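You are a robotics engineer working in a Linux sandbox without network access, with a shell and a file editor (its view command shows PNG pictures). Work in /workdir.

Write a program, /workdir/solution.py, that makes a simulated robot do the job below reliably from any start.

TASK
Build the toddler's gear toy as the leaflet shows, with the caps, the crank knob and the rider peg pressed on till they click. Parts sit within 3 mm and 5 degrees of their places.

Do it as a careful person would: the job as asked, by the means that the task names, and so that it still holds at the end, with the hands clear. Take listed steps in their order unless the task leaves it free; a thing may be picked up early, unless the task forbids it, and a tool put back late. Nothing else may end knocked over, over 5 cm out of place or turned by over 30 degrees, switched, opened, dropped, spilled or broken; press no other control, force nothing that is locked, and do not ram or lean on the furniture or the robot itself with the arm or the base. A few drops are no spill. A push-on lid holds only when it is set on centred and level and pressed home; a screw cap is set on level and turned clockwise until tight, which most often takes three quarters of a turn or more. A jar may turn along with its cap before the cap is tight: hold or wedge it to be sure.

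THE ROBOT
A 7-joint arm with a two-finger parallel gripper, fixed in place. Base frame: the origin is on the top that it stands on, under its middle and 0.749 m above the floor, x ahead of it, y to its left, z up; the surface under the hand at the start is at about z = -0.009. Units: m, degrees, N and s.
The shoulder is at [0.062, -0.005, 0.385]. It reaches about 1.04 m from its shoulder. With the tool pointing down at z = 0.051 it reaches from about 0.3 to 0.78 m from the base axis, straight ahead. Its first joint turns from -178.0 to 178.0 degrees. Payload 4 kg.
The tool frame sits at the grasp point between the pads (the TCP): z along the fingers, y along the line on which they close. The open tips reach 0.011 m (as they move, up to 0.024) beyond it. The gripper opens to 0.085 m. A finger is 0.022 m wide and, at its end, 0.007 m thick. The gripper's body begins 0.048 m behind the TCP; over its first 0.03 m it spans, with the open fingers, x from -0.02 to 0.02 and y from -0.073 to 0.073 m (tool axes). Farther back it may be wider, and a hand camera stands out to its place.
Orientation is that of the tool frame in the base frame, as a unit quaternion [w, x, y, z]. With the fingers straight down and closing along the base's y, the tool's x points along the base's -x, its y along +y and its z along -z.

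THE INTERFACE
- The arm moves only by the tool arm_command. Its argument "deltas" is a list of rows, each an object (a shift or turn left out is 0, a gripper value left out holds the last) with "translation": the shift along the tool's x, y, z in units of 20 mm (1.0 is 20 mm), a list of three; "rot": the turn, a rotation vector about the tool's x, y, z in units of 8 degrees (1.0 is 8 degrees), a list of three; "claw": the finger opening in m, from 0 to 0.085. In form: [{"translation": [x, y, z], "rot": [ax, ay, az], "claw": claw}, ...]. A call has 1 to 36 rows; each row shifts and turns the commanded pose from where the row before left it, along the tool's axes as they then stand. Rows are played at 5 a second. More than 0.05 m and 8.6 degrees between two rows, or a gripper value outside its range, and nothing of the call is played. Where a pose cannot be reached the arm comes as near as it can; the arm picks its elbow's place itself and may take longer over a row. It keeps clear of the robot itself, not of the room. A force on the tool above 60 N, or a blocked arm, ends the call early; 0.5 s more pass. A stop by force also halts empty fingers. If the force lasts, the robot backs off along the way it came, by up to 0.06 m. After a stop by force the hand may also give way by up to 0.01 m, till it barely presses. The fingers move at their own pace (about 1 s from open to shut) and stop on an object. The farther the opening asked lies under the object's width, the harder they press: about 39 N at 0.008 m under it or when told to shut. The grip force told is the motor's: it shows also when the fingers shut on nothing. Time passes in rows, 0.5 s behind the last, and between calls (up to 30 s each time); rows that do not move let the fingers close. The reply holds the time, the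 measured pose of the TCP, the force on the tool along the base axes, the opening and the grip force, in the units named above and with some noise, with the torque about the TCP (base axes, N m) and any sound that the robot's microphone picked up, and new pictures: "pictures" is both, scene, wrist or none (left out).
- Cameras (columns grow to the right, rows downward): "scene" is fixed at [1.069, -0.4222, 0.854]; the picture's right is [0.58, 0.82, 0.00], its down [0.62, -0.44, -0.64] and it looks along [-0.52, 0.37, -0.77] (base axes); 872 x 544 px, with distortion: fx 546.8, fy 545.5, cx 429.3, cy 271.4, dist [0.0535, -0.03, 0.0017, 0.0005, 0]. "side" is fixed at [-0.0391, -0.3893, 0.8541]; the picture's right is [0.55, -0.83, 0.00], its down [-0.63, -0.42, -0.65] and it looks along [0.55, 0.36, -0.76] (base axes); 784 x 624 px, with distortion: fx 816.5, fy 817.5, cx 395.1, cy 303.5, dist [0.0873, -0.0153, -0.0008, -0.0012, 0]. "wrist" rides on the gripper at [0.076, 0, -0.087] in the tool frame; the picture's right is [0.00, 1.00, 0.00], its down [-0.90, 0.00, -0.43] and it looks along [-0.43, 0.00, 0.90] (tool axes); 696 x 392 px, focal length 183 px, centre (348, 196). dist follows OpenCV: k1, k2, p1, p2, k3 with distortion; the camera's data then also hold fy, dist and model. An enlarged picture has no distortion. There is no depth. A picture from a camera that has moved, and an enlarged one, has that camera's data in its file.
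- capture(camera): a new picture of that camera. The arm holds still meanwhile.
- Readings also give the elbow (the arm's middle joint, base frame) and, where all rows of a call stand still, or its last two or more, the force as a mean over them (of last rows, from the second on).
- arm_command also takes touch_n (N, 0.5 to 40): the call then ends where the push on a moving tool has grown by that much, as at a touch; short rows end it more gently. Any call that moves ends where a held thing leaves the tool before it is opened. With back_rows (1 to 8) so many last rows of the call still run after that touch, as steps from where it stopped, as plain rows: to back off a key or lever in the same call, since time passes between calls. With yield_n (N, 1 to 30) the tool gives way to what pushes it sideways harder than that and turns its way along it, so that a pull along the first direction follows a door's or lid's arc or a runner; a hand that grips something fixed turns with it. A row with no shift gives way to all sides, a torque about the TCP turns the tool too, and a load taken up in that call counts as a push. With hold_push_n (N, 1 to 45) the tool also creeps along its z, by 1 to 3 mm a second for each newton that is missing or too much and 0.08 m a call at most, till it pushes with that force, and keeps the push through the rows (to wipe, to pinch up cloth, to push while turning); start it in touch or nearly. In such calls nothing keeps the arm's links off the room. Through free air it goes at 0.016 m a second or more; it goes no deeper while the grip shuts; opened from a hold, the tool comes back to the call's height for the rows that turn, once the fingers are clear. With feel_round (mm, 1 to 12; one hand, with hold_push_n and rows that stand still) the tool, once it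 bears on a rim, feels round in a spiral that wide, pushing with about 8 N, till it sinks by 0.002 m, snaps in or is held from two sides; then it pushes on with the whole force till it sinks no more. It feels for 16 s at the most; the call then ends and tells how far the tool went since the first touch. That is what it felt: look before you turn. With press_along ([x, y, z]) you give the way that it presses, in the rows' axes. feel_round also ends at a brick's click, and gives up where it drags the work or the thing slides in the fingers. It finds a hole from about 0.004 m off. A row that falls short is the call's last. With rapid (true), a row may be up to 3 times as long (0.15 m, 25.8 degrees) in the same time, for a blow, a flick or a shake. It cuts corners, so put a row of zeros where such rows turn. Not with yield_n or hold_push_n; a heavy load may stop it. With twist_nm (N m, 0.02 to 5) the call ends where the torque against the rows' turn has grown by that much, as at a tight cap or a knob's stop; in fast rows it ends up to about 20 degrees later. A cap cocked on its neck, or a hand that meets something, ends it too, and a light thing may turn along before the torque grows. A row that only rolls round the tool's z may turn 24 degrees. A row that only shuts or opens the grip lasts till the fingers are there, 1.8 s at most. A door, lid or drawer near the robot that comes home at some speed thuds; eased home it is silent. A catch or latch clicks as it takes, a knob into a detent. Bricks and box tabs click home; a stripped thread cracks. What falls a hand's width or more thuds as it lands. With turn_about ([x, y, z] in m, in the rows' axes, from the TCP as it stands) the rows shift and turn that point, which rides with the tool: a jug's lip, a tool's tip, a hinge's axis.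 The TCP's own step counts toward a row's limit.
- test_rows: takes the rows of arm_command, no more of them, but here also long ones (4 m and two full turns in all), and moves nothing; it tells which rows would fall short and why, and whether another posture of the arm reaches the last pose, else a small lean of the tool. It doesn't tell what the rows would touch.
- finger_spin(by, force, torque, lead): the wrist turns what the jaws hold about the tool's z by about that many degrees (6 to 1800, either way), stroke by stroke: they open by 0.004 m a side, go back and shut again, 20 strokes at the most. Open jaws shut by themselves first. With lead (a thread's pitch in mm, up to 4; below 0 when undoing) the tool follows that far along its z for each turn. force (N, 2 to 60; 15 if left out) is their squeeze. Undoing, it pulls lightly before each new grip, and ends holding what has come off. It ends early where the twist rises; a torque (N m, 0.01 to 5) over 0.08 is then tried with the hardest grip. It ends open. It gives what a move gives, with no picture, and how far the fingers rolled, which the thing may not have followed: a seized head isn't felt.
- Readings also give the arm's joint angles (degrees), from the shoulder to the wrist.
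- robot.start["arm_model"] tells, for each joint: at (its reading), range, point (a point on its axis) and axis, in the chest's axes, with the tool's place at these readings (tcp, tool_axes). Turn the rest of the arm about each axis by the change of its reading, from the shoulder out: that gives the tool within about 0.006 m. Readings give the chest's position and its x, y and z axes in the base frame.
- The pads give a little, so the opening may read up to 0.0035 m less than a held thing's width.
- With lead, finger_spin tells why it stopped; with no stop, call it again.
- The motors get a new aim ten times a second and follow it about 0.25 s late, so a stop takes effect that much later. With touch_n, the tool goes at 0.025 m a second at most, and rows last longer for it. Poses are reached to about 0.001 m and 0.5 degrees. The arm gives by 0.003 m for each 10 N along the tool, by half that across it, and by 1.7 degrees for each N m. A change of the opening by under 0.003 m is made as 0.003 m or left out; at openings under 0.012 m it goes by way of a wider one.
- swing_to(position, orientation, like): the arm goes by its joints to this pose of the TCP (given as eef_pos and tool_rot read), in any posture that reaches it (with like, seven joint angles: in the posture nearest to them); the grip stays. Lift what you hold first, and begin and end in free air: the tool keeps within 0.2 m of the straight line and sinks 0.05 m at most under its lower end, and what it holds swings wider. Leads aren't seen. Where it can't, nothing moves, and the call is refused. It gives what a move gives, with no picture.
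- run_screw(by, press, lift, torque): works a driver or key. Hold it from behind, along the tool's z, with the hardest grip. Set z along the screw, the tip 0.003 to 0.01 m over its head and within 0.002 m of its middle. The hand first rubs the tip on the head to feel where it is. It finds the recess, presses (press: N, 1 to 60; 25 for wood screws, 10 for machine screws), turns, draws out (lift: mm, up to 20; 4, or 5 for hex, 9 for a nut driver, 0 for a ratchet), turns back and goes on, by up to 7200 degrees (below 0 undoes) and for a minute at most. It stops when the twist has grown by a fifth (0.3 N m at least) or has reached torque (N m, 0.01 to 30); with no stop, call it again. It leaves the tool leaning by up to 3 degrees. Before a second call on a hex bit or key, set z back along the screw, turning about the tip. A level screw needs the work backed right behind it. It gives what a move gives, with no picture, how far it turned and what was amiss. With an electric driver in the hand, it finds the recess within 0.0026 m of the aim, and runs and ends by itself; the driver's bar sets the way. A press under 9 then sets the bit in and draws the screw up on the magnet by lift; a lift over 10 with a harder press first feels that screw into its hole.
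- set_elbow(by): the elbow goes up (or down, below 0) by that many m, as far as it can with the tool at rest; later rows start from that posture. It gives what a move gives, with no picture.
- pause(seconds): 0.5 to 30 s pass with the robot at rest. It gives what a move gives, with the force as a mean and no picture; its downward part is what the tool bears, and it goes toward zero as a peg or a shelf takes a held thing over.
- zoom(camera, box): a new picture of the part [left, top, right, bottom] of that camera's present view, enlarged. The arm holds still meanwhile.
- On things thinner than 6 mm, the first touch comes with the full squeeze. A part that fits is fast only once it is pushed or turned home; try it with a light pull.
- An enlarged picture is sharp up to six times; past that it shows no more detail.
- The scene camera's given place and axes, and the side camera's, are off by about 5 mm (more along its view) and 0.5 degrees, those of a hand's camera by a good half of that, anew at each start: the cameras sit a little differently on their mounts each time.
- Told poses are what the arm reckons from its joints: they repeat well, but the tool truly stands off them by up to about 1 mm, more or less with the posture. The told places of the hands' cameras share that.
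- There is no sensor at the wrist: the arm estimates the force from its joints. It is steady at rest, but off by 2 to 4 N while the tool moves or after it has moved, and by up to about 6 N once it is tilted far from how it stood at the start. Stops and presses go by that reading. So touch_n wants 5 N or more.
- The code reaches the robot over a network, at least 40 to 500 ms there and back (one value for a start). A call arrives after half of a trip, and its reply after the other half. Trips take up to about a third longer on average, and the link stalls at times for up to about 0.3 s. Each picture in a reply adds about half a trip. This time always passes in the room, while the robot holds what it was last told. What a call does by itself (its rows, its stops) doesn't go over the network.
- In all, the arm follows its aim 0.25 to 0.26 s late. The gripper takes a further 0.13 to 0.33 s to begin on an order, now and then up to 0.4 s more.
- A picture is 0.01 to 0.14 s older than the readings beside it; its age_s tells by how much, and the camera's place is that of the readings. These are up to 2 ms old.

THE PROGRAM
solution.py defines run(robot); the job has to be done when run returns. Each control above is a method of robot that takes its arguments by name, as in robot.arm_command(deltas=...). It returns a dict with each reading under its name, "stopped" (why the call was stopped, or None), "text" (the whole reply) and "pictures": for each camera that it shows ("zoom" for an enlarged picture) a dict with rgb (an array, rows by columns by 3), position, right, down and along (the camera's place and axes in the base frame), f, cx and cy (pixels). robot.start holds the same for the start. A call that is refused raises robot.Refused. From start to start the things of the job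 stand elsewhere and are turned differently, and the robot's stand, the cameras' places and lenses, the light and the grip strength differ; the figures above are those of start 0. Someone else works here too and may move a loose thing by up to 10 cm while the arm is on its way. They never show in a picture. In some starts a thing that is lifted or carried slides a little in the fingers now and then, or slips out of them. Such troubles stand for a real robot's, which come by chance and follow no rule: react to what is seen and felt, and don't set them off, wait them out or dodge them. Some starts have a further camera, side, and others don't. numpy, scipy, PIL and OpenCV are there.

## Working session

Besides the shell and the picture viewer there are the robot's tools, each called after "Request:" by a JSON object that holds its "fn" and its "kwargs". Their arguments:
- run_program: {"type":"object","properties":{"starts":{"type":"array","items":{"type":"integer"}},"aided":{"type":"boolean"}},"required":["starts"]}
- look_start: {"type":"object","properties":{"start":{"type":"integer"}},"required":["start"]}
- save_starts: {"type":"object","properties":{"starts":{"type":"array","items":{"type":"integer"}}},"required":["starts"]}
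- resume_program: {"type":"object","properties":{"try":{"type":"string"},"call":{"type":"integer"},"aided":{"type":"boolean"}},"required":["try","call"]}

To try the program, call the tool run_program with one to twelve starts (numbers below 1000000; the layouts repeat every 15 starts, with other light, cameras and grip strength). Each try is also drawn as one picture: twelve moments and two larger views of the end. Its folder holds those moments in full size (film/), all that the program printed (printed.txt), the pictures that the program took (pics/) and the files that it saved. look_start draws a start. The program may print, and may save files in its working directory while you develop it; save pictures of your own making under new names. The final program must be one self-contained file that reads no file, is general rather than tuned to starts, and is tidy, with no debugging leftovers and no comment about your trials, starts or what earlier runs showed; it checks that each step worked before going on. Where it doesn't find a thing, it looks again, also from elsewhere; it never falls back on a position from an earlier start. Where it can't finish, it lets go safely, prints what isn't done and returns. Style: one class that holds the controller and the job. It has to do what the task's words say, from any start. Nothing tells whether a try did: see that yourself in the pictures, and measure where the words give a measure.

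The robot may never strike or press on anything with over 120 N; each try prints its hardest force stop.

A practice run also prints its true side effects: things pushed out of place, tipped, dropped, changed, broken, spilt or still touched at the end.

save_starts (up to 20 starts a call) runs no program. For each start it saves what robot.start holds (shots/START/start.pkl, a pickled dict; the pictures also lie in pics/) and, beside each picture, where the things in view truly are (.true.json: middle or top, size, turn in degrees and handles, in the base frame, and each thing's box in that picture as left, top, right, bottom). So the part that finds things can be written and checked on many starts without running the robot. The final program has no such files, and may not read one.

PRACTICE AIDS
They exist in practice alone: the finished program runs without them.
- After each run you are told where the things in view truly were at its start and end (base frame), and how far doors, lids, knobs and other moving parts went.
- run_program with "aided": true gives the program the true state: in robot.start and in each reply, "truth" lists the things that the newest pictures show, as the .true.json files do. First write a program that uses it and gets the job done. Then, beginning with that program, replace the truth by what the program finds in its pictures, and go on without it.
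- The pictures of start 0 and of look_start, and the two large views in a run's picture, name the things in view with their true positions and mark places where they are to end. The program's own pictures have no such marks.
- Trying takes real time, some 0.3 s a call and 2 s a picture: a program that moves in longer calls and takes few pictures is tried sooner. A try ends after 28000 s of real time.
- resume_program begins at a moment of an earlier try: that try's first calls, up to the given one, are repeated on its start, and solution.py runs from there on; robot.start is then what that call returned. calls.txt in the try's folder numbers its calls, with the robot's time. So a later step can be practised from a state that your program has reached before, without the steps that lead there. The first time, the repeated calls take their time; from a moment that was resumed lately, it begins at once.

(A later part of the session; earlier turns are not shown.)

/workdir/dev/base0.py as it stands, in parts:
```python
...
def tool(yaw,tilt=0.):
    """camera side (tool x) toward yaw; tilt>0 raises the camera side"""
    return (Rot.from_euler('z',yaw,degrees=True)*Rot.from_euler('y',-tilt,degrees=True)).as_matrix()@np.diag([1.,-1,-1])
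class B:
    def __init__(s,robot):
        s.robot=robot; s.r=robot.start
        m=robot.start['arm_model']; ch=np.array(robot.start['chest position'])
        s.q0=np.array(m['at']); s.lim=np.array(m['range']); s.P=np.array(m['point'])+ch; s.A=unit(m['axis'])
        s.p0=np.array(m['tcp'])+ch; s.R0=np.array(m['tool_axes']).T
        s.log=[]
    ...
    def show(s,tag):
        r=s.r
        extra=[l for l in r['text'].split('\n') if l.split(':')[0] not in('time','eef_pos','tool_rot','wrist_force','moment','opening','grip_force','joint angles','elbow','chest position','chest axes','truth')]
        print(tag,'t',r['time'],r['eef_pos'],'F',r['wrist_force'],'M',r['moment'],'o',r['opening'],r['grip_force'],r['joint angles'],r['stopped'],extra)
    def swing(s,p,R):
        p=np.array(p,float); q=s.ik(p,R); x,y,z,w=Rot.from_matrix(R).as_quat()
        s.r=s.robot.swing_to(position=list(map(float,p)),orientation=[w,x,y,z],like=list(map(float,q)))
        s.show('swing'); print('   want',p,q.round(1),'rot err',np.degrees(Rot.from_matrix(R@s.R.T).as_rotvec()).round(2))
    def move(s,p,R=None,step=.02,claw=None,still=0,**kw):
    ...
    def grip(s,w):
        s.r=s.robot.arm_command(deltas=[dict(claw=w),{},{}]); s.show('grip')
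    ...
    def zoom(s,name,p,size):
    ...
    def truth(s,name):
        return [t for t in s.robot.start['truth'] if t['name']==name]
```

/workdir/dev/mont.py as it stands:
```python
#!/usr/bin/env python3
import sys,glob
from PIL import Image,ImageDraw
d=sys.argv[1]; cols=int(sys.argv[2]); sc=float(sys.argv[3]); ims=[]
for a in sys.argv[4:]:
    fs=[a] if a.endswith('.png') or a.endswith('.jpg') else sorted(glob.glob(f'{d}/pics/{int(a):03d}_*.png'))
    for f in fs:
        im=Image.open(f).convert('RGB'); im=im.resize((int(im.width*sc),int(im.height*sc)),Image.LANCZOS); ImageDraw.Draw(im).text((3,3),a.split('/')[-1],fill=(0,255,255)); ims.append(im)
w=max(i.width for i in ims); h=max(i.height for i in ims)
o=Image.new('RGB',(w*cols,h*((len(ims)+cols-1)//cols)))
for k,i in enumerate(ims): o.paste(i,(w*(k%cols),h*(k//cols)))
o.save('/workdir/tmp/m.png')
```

View /workdir/tmp/m1.png

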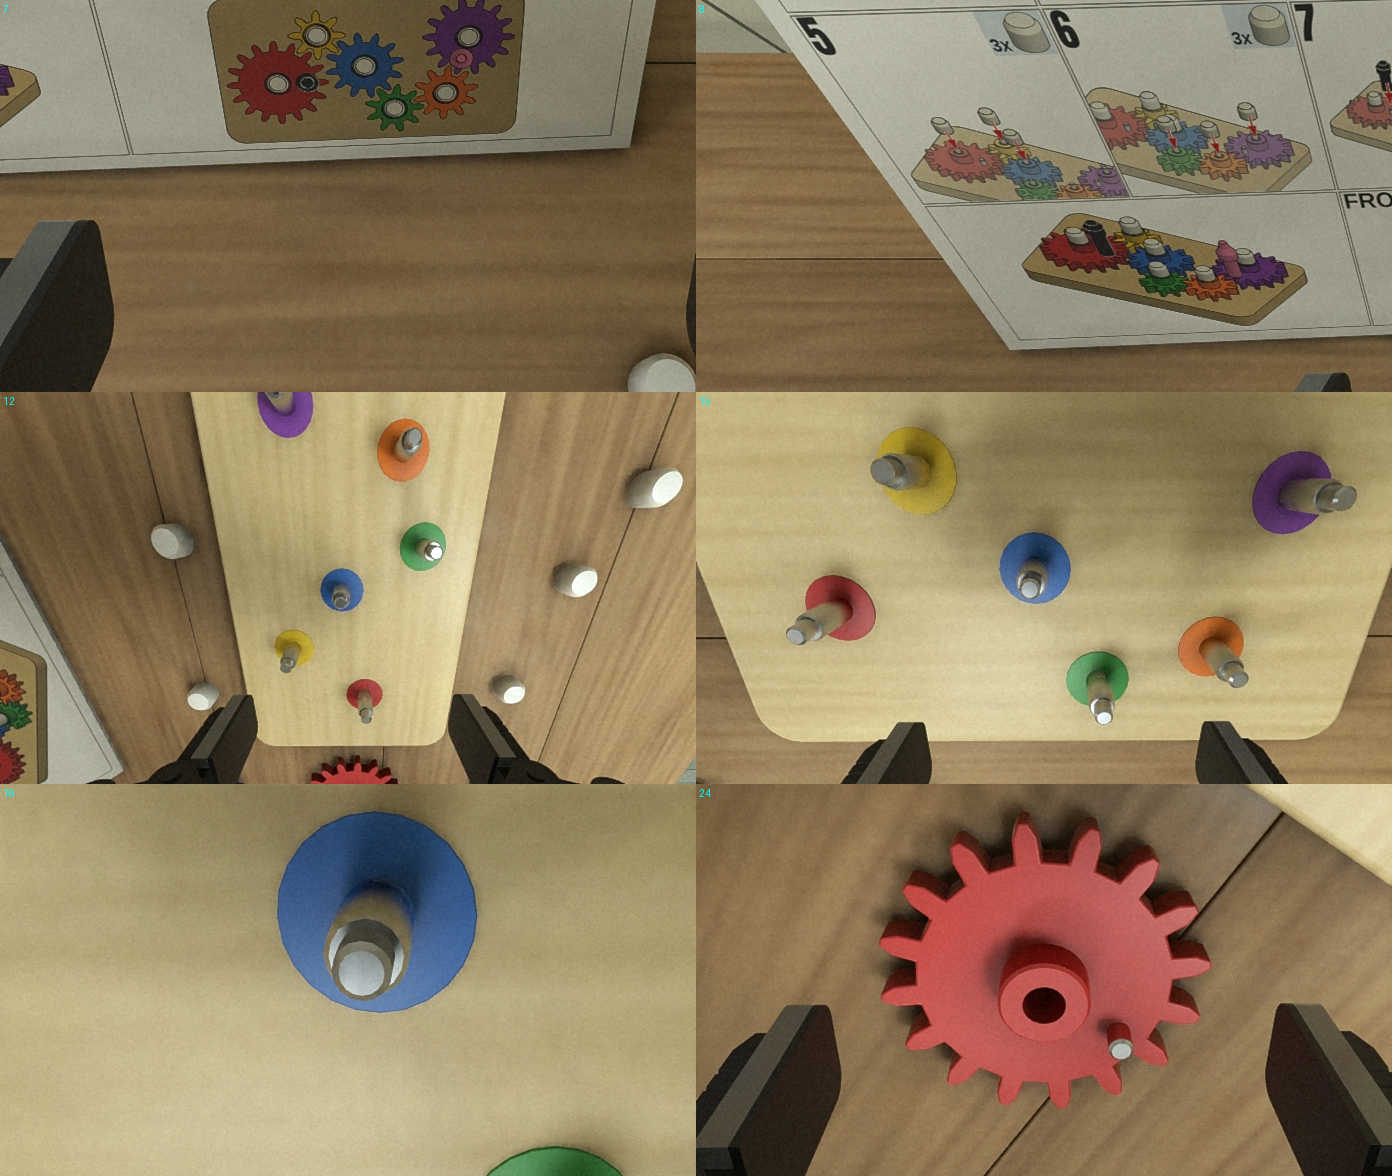

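View /workdir/tmp/m2.png

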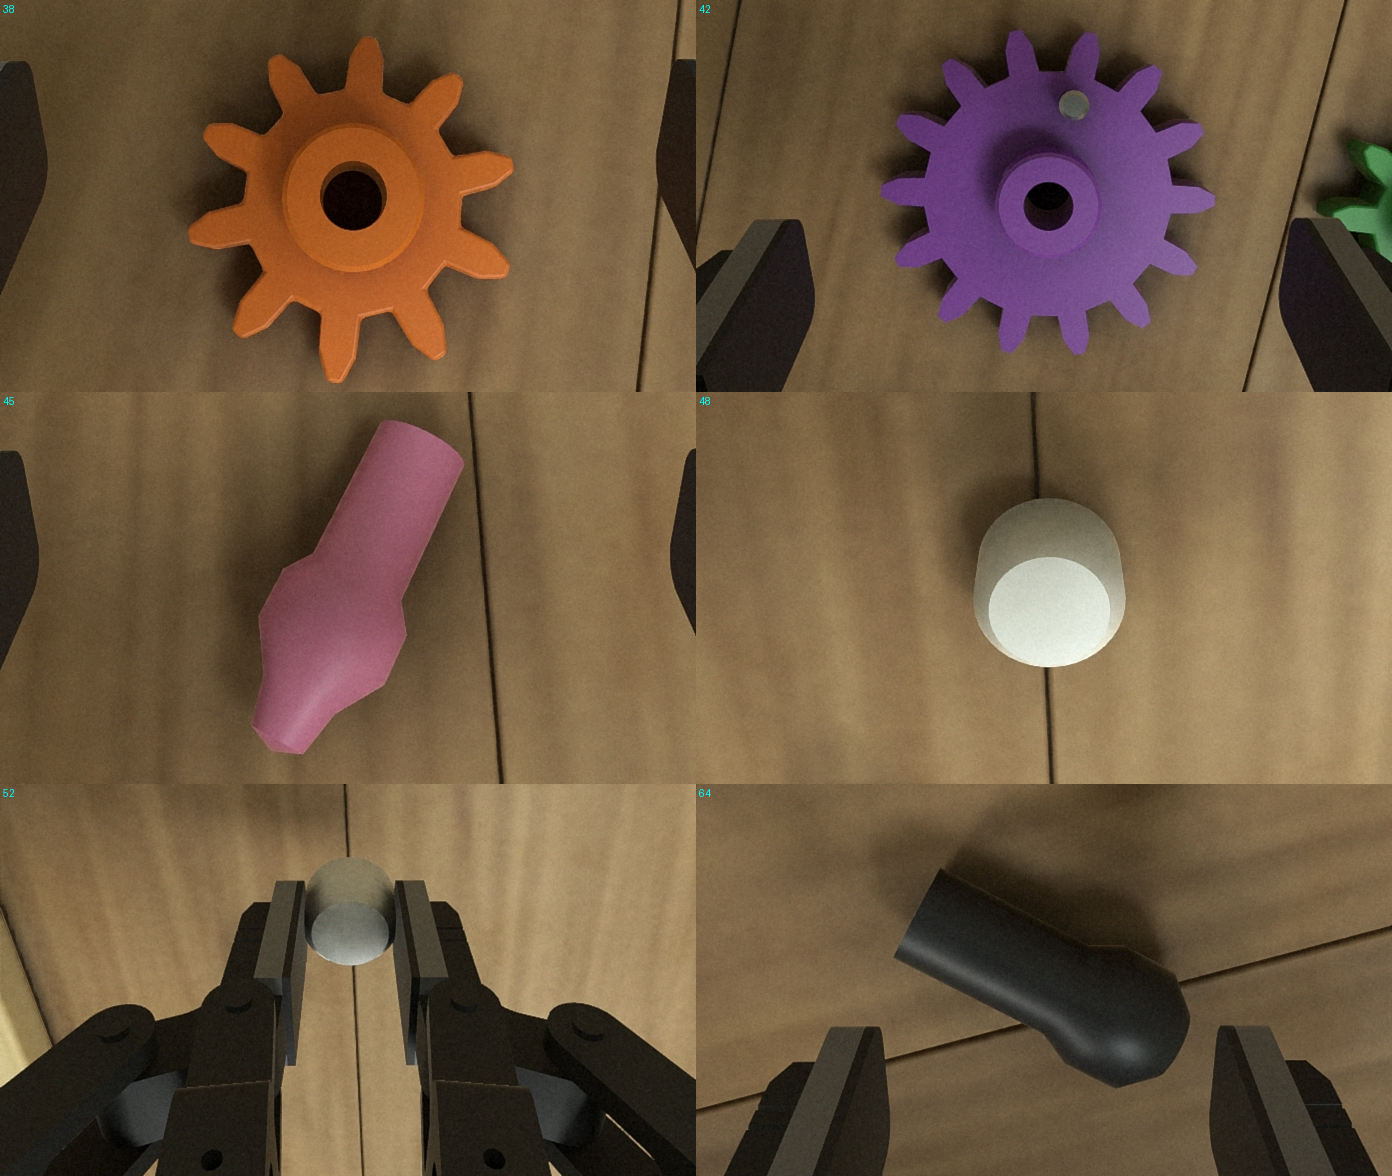

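View /workdir/tmp/m.png

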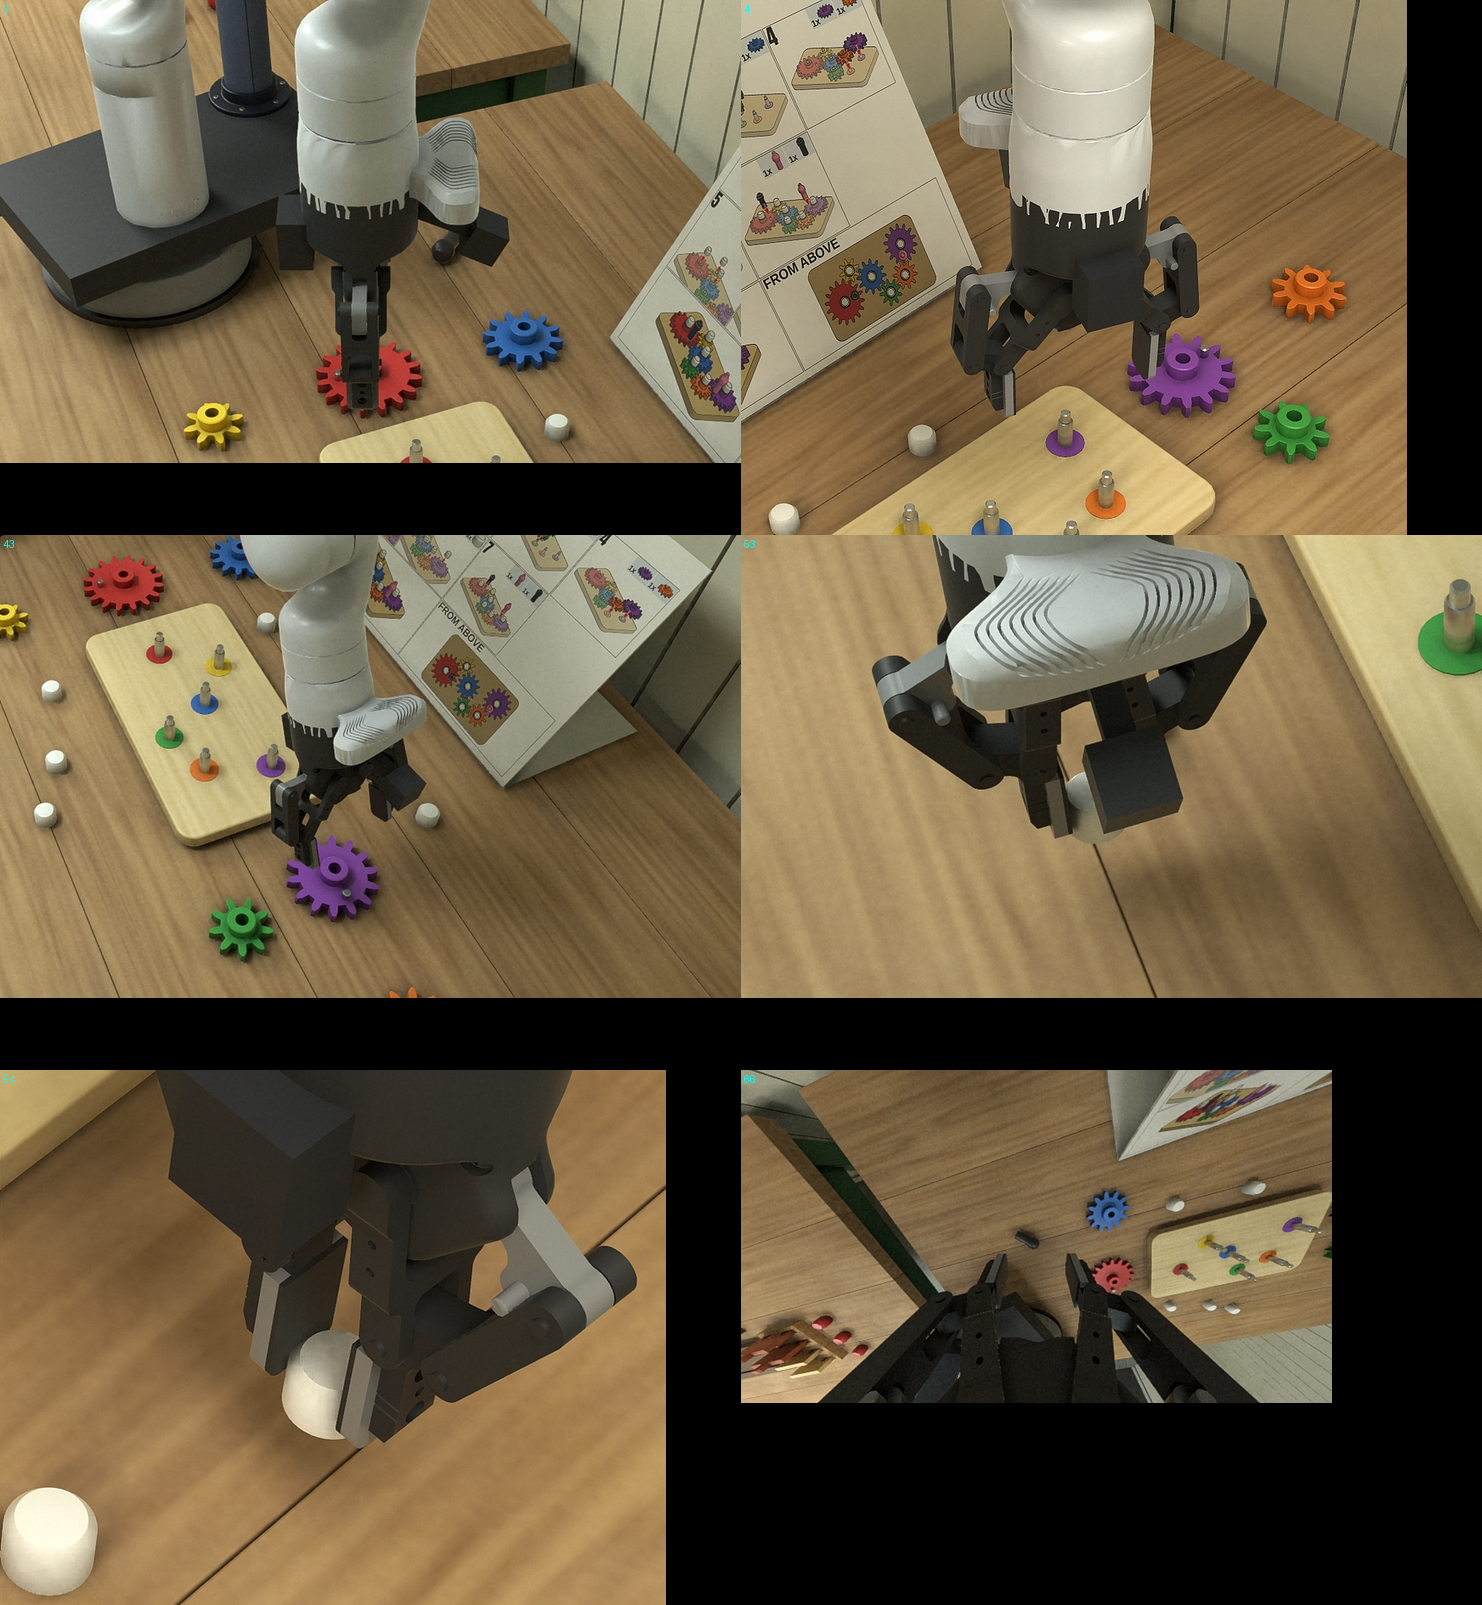

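```bash
cd /workdir/dev; cat > geo.py <<'E'
import json,glob,numpy as np,cv2
from scipy.spatial.transform import Rotation as Rot
from scipy.optimize import least_squares
from scipy import ndimage as ni
np.set_printoptions(precision=3,suppress=True,linewidth=200)
def load(f):
    c=json.load(open(f.replace('.png','.json'))); c['rgb']=cv2.imread(f)[...,::-1].copy()
    for k in('position','right','down','along'): c[k]=np.array(c[k])
    c['R']=Rot.from_matrix(np.c_[c['right'],c['down'],c['along']]).as_matrix(); c['sm']=cv2.GaussianBlur(c['rgb'].astype(np.float32),(0,0),.8)
    return c
def camp(c,he): return c['position']+c['R']@he[:3]*1e-3, c['R']@Rot.from_rotvec(np.radians(he[3:6])).as_matrix()
def proj(c,he,P):
    p,R=camp(c,he); d=(P-p)@R
    return d[:,:2]/d[:,2:]*c['f']+[c['cx']-.5,c['cy']-.5]
def back(c,he,uv,z):
    p,R=camp(c,he); uv=np.atleast_2d(uv); d=np.c_[(uv-[c['cx']-.5,c['cy']-.5])/c['f'],np.ones(len(uv))]@R.T
    return p+d*((z-p[2])/d[:,2:])
def ring(r,z,n=60,c=(0,0)):
    a=np.arange(n)*2*np.pi/n
    return np.c_[c[0]+r*np.cos(a),c[1]+r*np.sin(a),np.full(n,z)],np.c_[-np.sin(a),np.cos(a),0*a]
def search(c,uv,nr,reach):
    s=np.arange(-reach-1,reach+1.01,.5); X=(uv[:,None]+nr[:,None]*s[None,:,None]).astype(np.float32)
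    pr=cv2.remap(c['sm'],X[...,0],X[...,1],cv2.INTER_LINEAR,borderMode=cv2.BORDER_REPLICATE)
    g=np.linalg.norm(pr[:,2:]-pr[:,:-2],axis=2); s=s[1:-1]
    k=(g*np.exp(-.5*(s/reach)**2))[:,1:-1].argmax(1)+1; i=np.arange(len(k))
    a,b,cc=g[i,k-1],g[i,k],g[i,k+1]
    off=s[k]+np.clip(.5*.5*(a-cc)/np.minimum(a-2*b+cc,-1e-6),-.5,.5)
    H,W=c['rgb'].shape[:2]
    ok=(uv[:,0]>3)&(uv[:,0]<W-4)&(uv[:,1]>3)&(uv[:,1]<H-4)&(b>4)
    return uv+nr*off[:,None],ok
def fit(views,model,x0,sig,reaches=(20,12,6,3,2,2)):
    x=np.array(x0,float); sig=np.array(sig,float); x0=x.copy()
    for reach in reaches:
        obs=[]
        for i,c in enumerate(views):
            he,P,T=model(x,i); uv=proj(c,he,P); t=proj(c,he,P+T*1e-4)-uv; nr=np.c_[t[:,1],-t[:,0]]/np.linalg.norm(t,axis=1)[:,None]
            q,ok=search(c,uv,nr,reach); obs.append((q,nr,ok))
        def res(x,split=False):
            r=[]
            for i,(c,(q,nr,ok)) in enumerate(zip(views,obs)):
                he,P,T=model(x,i); r.append((((proj(c,he,P)-q)*nr).sum(1))[ok])
            return r if split else np.concatenate(r+[(x-x0)/sig*.3])
        free=sig>1e-5
        def f(y):
            z=x.copy(); z[free]=y; return res(z)
        x[free]=least_squares(f,x[free],loss='cauchy',f_scale=max(.4,reach/6)).x
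    print('med res',[round(float(np.median(abs(r))),2) for r in res(x,True)])
    return x
def draw(views,model,x,name,cols=2):
    o=[]
    for i,c in enumerate(views):
        he,P,T=model(x,i); im=c['rgb'][...,::-1].copy()
        for u in proj(c,he,P):
            if 0<=u[0]<im.shape[1]-1 and 0<=u[1]<im.shape[0]-1: im[int(round(u[1])),int(round(u[0]))]=(255,255,0)
        o.append(im)
    while len(o)%cols: o.append(o[0]*0)
    cv2.imwrite(name,np.vstack([np.hstack(o[i:i+cols]) for i in range(0,len(o),cols)]))
def place(P,T,x,y,z,yaw):
    R=Rot.from_euler('z',yaw,degrees=True).as_matrix(); return (P@R.T+[x,y,z])*1e-3,T@R.T
def cat(L): return np.vstack([l[0] for l in L]),np.vstack([l[1] for l in L])
def seg(a,b,n):
    a=np.array(a,float);b=np.array(b,float); t=(np.arange(n)+.5)/n
    return a+(b-a)*t[:,None],np.tile((b-a)/np.linalg.norm(b-a),(n,1))
E
cat > e2.py <<'E'
def run(robot):
    b=B(robot); b.show=lambda t:None
    c=np.array([.533,.035,.01])
    for yaw,tilt,h,off in [(77,0,.1,-.03),(77,35,.1,0),(-13,0,.12,0),(-13,40,.14,0),(-13,-25,.14,.0),(-103,0,.1,-.03),(-103,30,.1,0),(-103,-20,.1,-.03),(-170,0,.12,0)]:
        R=tool(yaw,tilt); d=np.array([np.cos(np.radians(yaw)),np.sin(np.radians(yaw)),0])
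        b.swing(c+d*off+[0,0,h],R); b.r=robot.pause(seconds=.5)
        b.zoom('wrist',c,.24 if yaw in(77,-103) else .36)
    b.swing(c+[0,0,.15],tool(-13))
    for k in (0,5):
        g=np.array(b.truth('toy gear')[k]['centre'])
        for yaw,tilt in ([(80,0),(-60,0),(170,30)] if k==0 else [(0,20),(0,45),(-40,25)]):
            b.swing(g+[0,0,.11],tool(yaw,tilt)); b.move(g+[0,0,.05],still=2); b.zoom('wrist',g,.125); b.move(g+[0,0,.11])
    g=np.array(b.truth('rider peg')[0]['centre'])
    for yaw,tilt in [(-15,28),(-45,45),(20,45)]:
        b.swing(g+[0,0,.06],tool(yaw,tilt)); b.r=robot.pause(seconds=.5); b.zoom('wrist',g,.075)
    g=np.array(b.truth('peg cap')[4]['centre'])
    for yaw,tilt in [(-15,-10),(-100,0),(70,0)]:
        b.swing(g+[0,0,.07],tool(yaw,tilt)); b.r=robot.pause(seconds=.5); b.zoom('wrist',g,.03)
    b.swing(c+[0,0,.15],tool(-13))
    g=np.array(b.truth('crank knob')[0]['centre'])
    for yaw,tilt in [(-50,0),(30,0),(130,0),(210,20)]:
        b.swing(g+[0,0,.08],tool(yaw,tilt)); b.r=robot.pause(seconds=.5); b.zoom('wrist',g,.075)
    b.swing([.33,.1,.2],tool(180,40)); robot.capture(camera='wrist')
    b.swing([.33,-.12,.2],tool(140,40)); robot.capture(camera='wrist')
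    b.swing([.62,-.2,.1],tool(0)); del b.show
    for w in (.085,.05,.035,.028,.022,0):
        b.grip(w); b.move([.62,-.2,.025]); b.move([.62,-.2,-.005],step=.001,touch_n=6); b.r=robot.pause(seconds=.5); b.show('touch'); b.move([.62,-.2,.04])
E
cat base0.py e2.py > ../solution.py
```

```text
(no output)
```

Request:
{"fn": "run_program", "kwargs": {"starts": [0], "aided": true}}

```text
start 0: the program ran to its end; ended at 282 s after 118 calls; force stops 0; side effects: none; picture: runs/005_start0/film.png
truly, at the start (base frame, m): gear board middle [0.533, 0.035, 0.019], turned -13.0 degrees; toy gear middle [0.298, 0.085, 0.003], turned -109.0 degrees; toy gear middle [0.27, -0.074, 0.003], turned 121.0 degrees; toy gear middle [0.342, 0.244, 0.003], turned 17.0 degrees; toy gear middle [0.77, -0.096, 0.003], turned 5.0 degrees; toy gear middle [0.936, -0.027, 0.003], turned 66.0 degrees; toy gear middle [0.778, 0.016, 0.003], turned -15.0 degrees; peg cap middle [0.493, -0.137, 0.0], turned 161.0 degrees; peg cap middle [0.589, 0.154, 0.0], turned 35.0 degrees; peg cap middle [0.402, -0.087, 0.0], turned 126.0 degrees; peg cap middle [0.459, 0.193, 0.0], turned 51.0 degrees; peg cap middle [0.546, -0.183, 0.0], turned -156.0 degrees; peg cap middle [0.781, 0.149, 0.0], turned -46.0 degrees; crank knob middle [0.176, 0.271, 0.002], turned 122.0 degrees; rider peg middle [0.835, -0.222, 0.003], turned -42.0 degrees
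truly, at the end (base frame, m): gear board middle [0.533, 0.035, 0.019], turned -13.0 degrees; toy gear middle [0.213, 0.123, 0.003], turned -108.0 degrees; toy gear middle [0.27, -0.074, 0.003], turned 121.0 degrees; toy gear middle [0.342, 0.244, 0.003], turned 17.0 degrees; toy gear middle [0.77, -0.096, 0.003], turned 5.0 degrees; toy gear middle [0.936, -0.027, 0.003], turned 66.0 degrees; toy gear middle [0.778, 0.016, 0.003], turned -15.0 degrees; peg cap middle [0.493, -0.137, 0.0], turned 161.0 degrees; peg cap middle [0.589, 0.154, 0.0], turned 35.0 degrees; peg cap middle [0.402, -0.087, 0.0], turned 126.0 degrees; peg cap middle [0.459, 0.193, 0.0], turned 51.0 degrees; peg cap middle [0.546, -0.183, 0.0], turned -156.0 degrees; peg cap middle [0.781, 0.149, 0.0], turned -46.0 degrees; crank knob middle [0.176, 0.271, 0.002], turned 122.0 degrees; rider peg middle [0.835, -0.222, 0.003], turned -42.0 degrees
 [ 0.62  -0.2    0.025] rot err [0. 0. 0.]
move t 271.9 [0.62, -0.1995, 0.0149] F [-0.6, -0.2, 0.1] M [0.01, -0.09, -0.01] o 0.0224 0.1 [-19.6, 65.7, 0.2, 72.2, -0.2, 42.1, 20.0] stopped in row 15: the force on the tool changed by as much as was asked; the commanded pose now lies on the row's line, as far along as the tool got ["joints allow a turn about the tool's z of: [230.0, -190.0]", "stopped in row 15: the force on the tool changed by as much as was asked; the commanded pose now lies on the row's line, as far along as the tool got"]
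   want [ 0.62  -0.2   -0.005] rot err [0. 0. 0.]
touch t 273.0 [0.6201, -0.1995, 0.0149] F [-0.6, -0.2, 0.0] M [0.02, -0.11, -0.01] o 0.0224 0.1 [-19.6, 65.7, 0.2, 72.1, -0.2, 42.1, 20.0] None ['mean force: [-0.69, -0.26, 0.01]']
move t 273.9 [0.619, -0.2001, 0.0395] F [-0.9, 0.7, -1.7] M [-0.04, -0.19, -0.02] o 0.0224 0.0 [-19.7, 63.1, 0.1, 72.9, -0.1, 44.0, 20.1] None ["joints allow a turn about the tool's z of: [230.0, -190.0]"]
   want [ 0.62 -0.2   0.04] rot err [0. 0. 0.]
grip t 275.7 [0.6193, -0.2003, 0.0397] F [-1.2, 0.3, -1.3] M [0.04, -0.17, -0.03] o 0.0 28.6 [-19.7, 63.1, 0.1, 72.8, -0.1, 44.1, 20.1] None ['mean force: [-1.18, 0.32, -1.31]', "joints allow a turn about the tool's z of: [230.0, -190.0]"]
move t 276.6 [0.6206, -0.1999, 0.025] F [-1.9, 0.4, 0.6] M [-0.05, -0.33, 0.09] o 0.0 28.5 [-19.6, 64.7, 0.2, 72.3, -0.2, 43.0, 20.0] None ["joints allow a turn about the tool's z of: [230.0, -190.0]"]
   want [ 0.62  -0.2    0.025] rot err [0. 0. 0.]
move t 280.2 [0.6204, -0.1998, 0.0148] F [-1.4, -0.2, 1.3] M [0.16, -0.17, 0.09] o 0.0 28.0 [-19.6, 65.8, 0.2, 72.0, -0.2, 42.2, 20.0] stopped in row 15: the force on the tool changed by as much as was asked; the commanded pose now lies on the row's line, as far along as the tool got ["joints allow a turn about the tool's z of: [230.0, -190.0]", "stopped in row 15: the force on the tool changed by as much as was asked; the commanded pose now lies on the row's line, as far along as the tool got"]
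   want [ 0.62  -0.2   -0.005] rot err [0. 0. 0.]
touch t 281.2 [0.6206, -0.1998, 0.0148] F [-1.5, -0.2, 1.3] M [0.15, -0.17, 0.1] o 0.0 28.5 [-19.6, 65.8, 0.2, 72.0, -0.2, 42.2, 20.0] None ['mean force: [-1.47, -0.23, 1.34]']
move t 282.2 [0.6189, -0.2001, 0.0394] F [-1.3, 1.3, -0.7] M [-0.16, -0.23, 0.04] o 0.0 29.0 [-19.7, 63.1, 0.1, 72.9, -0.1, 44.0, 20.0] None ["joints allow a turn about the tool's z of: [230.0, -190.0]"]
   want [ 0.62 -0.2   0.04] rot err [0. 0. 0.]
```

```bash
cd /workdir; d=$(ls -d runs/* | tail -1); echo $d; grep ^touch $d/printed.txt | cut -c1-230; ls $d/pics | grep png | tr '\n' ' '
```

```text
runs/005_start0
touch t 240.2 [0.6206, -0.2003, 0.0018] F [0.1, -0.4, 0.9] M [0.13, 0.06, 0.06] o 0.0852 0.3 [-19.6, 67.2, 0.3, 71.5, -0.4, 41.3, 20.2] None ['mean force: [0.16, -0.24, 0.86]']
touch t 249.1 [0.6199, -0.1999, 0.0117] F [-0.8, 0.0, 0.1] M [0.02, -0.14, 0.08] o 0.0504 0.2 [-19.6, 66.1, 0.3, 72.0, -0.3, 41.9, 20.2] None ['mean force: [-0.86, -0.03, 0.16]']
touch t 257.2 [0.6196, -0.2005, 0.014] F [-0.4, 0.2, 0.4] M [0.03, -0.1, 0.04] o 0.0352 0.0 [-19.7, 65.8, 0.2, 72.1, -0.3, 42.0, 20.2] None ['mean force: [-0.47, 0.14, 0.45]']
touch t 265.0 [0.6197, -0.2, 0.0145] F [-0.9, 0.4, 0.7] M [0.02, -0.11, -0.01] o 0.0284 0.1 [-19.7, 65.8, 0.2, 72.1, -0.3, 42.1, 20.1] None ['mean force: [-0.88, 0.42, 0.8]']
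touch t 273.0 [0.6201, -0.1995, 0.0149] F [-0.6, -0.2, 0.0] M [0.02, -0.11, -0.01] o 0.0224 0.1 [-19.6, 65.7, 0.2, 72.1, -0.2, 42.1, 20.0] None ['mean force: [-0.69, -0.26, 0.01]']
touch t 281.2 [0.6206, -0.1998, 0.0148] F [-1.5, -0.2, 1.3] M [0.15, -0.17, 0.1] o 0.0 28.5 [-19.6, 65.8, 0.2, 72.0, -0.2, 42.2, 20.0] None ['mean force: [-1.47, -0.23, 1.34]']
000_scene.png 000_side.png 000_wrist.png 004_zoom.png 008_zoom.png 012_zoom.png 016_zoom.png 020_zoom.png 024_zoom.png 027_zoom.png 031_zoom.png 035_zoom.png 041_zoom.png 046_zoom.png 051_zoom.png 056_zoom.png 061_zoom.png 066_zoom.png 071_zoom.png 075_zoom.png 079_zoom.png 082_zoom.png 086_zoom.png 090_zoom.png 095_zoom.png 098_zoom.png 102_zoom.png 105_zoom.png 108_wrist.png 110_wrist.png 
```

```bash
cd /workdir/dev; cat > g1.py <<'E'
from geo import *
V=[load(f'../runs/005_start0/pics/{k:03d}_zoom.png') for k in (4,8,12,16,20,24,27,31,35)]+[load(f'../runs/004_start0/pics/{k:03d}_zoom.png') for k in (15,16,20)]
c=V[9]; z=np.zeros(6)
P=back(c,z,[[144,215],[221,78],[339,175],[402,286],[515,254],[596,100]],.011)
Rb=Rot.from_euler('z',-13,degrees=True).as_matrix(); L=((P-[.533,.035,0])@Rb)[:,:2]*1e3; print(L)
def model(x,i):
    pg=x[13:25].reshape(6,2); a,b=x[11:13]
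    E=[ring(x[10],0,40,p) for p in pg]+[seg([-a+20,s*b,-.8],[a-20,s*b,-.8],20) for s in(1,-1)]+[seg([s*a,-b+20,-.8],[s*a,b-20,-.8],15) for s in(1,-1)]
    d=x[25+3*i:28+3*i] if len(x)>25 else np.zeros(3)
    return (x[:6],)+place(*cat(E),*(x[6:9]+d),x[9])
x0=np.r_[z,533,35,11,-13,15,157.5,91,L.ravel()]
x=fit(V,model,x0,np.r_[[4]*3,[.5]*3,5,5,5,3,2,1,1,[5]*12],reaches=(12,8,6,4,3,2,2))
print(x[:13],x[13:].reshape(6,2))
x=fit(V,model,np.r_[x,np.zeros(3*len(V))],np.r_[[4]*3,[.5]*3,5,5,5,3,2,1,1,[5]*12,[.06]*3*len(V)],reaches=(3,2,2))
print(x[:13],x[13:25].reshape(6,2),x[25:].reshape(-1,3))
pg=x[13:25].reshape(6,2); d=np.diff(pg,axis=0); print(np.linalg.norm(d,axis=1),np.degrees(np.arctan2(d[:,1],d[:,0])))
np.save('board.npy',x)
draw(V[:4],model,x,'../tmp/m.png')
E
python3 g1.py
```

```text
[[-94.577 -12.925]
 [-49.74   44.036]
 [ -3.747   5.407]
 [ 26.326 -50.366]
 [ 80.554 -32.84 ]
 [102.498  35.872]]
med res [0.26, 0.2, 0.23, 0.16, 0.21, 0.18, 0.17, 0.24, 0.2, 0.23, 0.3, 0.38]
[ -1.181   1.445  -3.299   0.159   0.162   0.191 533.292  34.084  12.273 -13.055  15.945 156.16   89.966] [[-96.662 -12.799]
 [-51.623  44.673]
 [ -5.137   5.535]
 [ 25.004 -50.975]
 [ 80.176 -33.049]
 [102.723  36.378]]
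med res [0.18, 0.16, 0.13, 0.14, 0.14, 0.18, 0.13, 0.15, 0.15, 0.16, 0.22, 0.28]
[ -1.201   1.227  -3.241   0.099   0.163   0.156 533.231  34.114  12.372 -13.008  15.929 155.966  89.859] [[-96.569 -12.837]
 [-51.535  44.603]
 [ -5.046   5.441]
 [ 24.949 -50.977]
 [ 80.074 -33.072]
 [102.634  36.3  ]] [[-0.024 -0.028  0.065]
 [-0.01  -0.022  0.205]
 [ 0.083 -0.195 -0.066]
 [-0.016 -0.025  0.011]
 [-0.05  -0.034 -0.197]
 [ 0.174  0.032  0.039]
 [ 0.016  0.025  0.267]
 [ 0.263  0.075 -0.079]
 [ 0.011 -0.178  0.262]
 [ 0.018  0.123 -0.057]
 [-0.018  0.153 -0.069]
 [-0.047 -0.004  0.04 ]]
[72.99  60.785 63.897 57.96  72.948] [ 51.903 -40.111 -62.002  17.994  71.985]
```

```bash
cd /workdir/dev; cat > g2.py <<'E'
from geo import *
he=np.load('board.npy')[:6]
L=lambda r,k:load(f'../runs/00{r}_start0/pics/{k:03d}_zoom.png')
def rect(c,cx,cy,z,yaw,half,px=.1):
    g=np.arange(-half,half,px); X,Y=np.meshgrid(g,-g); P=np.c_[X.ravel(),Y.ravel(),0*X.ravel()]
    uv=proj(c,he,place(P,P,cx,cy,z,yaw)[0]).astype(np.float32).reshape(*X.shape,2)
    return cv2.remap(c['rgb'],uv[...,0],uv[...,1],cv2.INTER_LINEAR)[...,::-1]
def gear(N,p,pin):
    root,mid,tip,w0,w1,w2,zd,rh,rb,rp,pr,zp=p; R=3*N; E=[]
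    for k in range(N):
        M=Rot.from_euler('z',k*360/N,degrees=True).as_matrix()
        S=[seg([R+root+1,s*w0,zd],[R+mid,s*w1,zd],4) for s in(1,-1)]+[seg([R+mid,s*w1,zd],[R+tip,s*w2,zd],3) for s in(1,-1)]+[seg([R+tip,-.5,zd],[R+tip,.5,zd],2)]
        a=np.pi/N; S.append((np.array([[(R+root)*np.cos(a),(R+root)*np.sin(a),zd]]),np.array([[-np.sin(a),np.cos(a),0]])))
        P,T=cat(S); E.append((P@M.T,T@M.T))
    E+=[ring(rh,25,50),ring(rb,25,40)]
    if pin: E.append(ring(pr,zp,20,(rp,0)))
    return cat(E)
for N,V,x0,pin in [(14,[L(5,56),L(5,61),L(5,66),L(4,42)],[778,15.5,-9,-15],28),(16,[L(4,24)],[298,85,-9,-109],32),(10,[L(4,38)],[936,-27,-9,66],0),(8,[L(4,27)],[270,-74,-9,121],0),(9,[L(4,35)],[770,-96,-9,5],0)]:
    def model(x,i): return (he,)+place(*gear(N,x[4:],pin),*x[:4])
    x=fit(V,model,np.r_[x0,-7,0,5,3.3,3.3,1,12,14,6.5,pin,3,22],np.r_[3,3,1,3,[1]*6,1,1,1,2,1,3],reaches=(10,8,6,4,3,2,2))
    print(N,x)
    if N==14: draw(V,model,x,'../tmp/m1.png')
V=[L(5,82),L(5,86),L(5,90),L(4,48)]
o=[rect(L(5,71),835,-222,3,-42,35,.125),rect(L(5,105),176,271,2,122,35,.125)]
cv2.imwrite('../tmp/m2.png',np.hstack(o))
E
python3 g2.py; ./mont.py ../runs/005_start0 2 1 82 86 108 110
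```

```text
med res [0.14, 0.15, 0.64, 0.4]
14 [778.471  15.113  -8.94  -14.888  -7.284   0.045   4.841   4.052   3.761   1.516  11.881  12.986   6.455  26.993   4.018  20.762]
med res [0.23]
16 [ 297.565   85.259   -9.438 -108.887   -7.723   -0.066    4.349    3.641    3.44     1.249   11.981   13.013    6.459   31.04     3.027   22.142]
med res [0.18]
10 [936.041 -28.12   -8.95   65.809  -7.127   0.014   4.948   4.041   3.778   1.447  10.408  13.934   6.504   0.      3.     22.   ]
med res [0.33]
8 [270.133 -74.317  -9.229 120.786  -7.299  -0.335   4.374   3.689   3.599   1.327  12.779  13.893   6.553   0.      3.     22.   ]
med res [0.3]
9 [769.626 -96.46   -9.115   5.083  -7.23   -0.241   4.697   3.749   3.64    1.413  11.761  13.022   6.521   0.      3.     22.   ]
```

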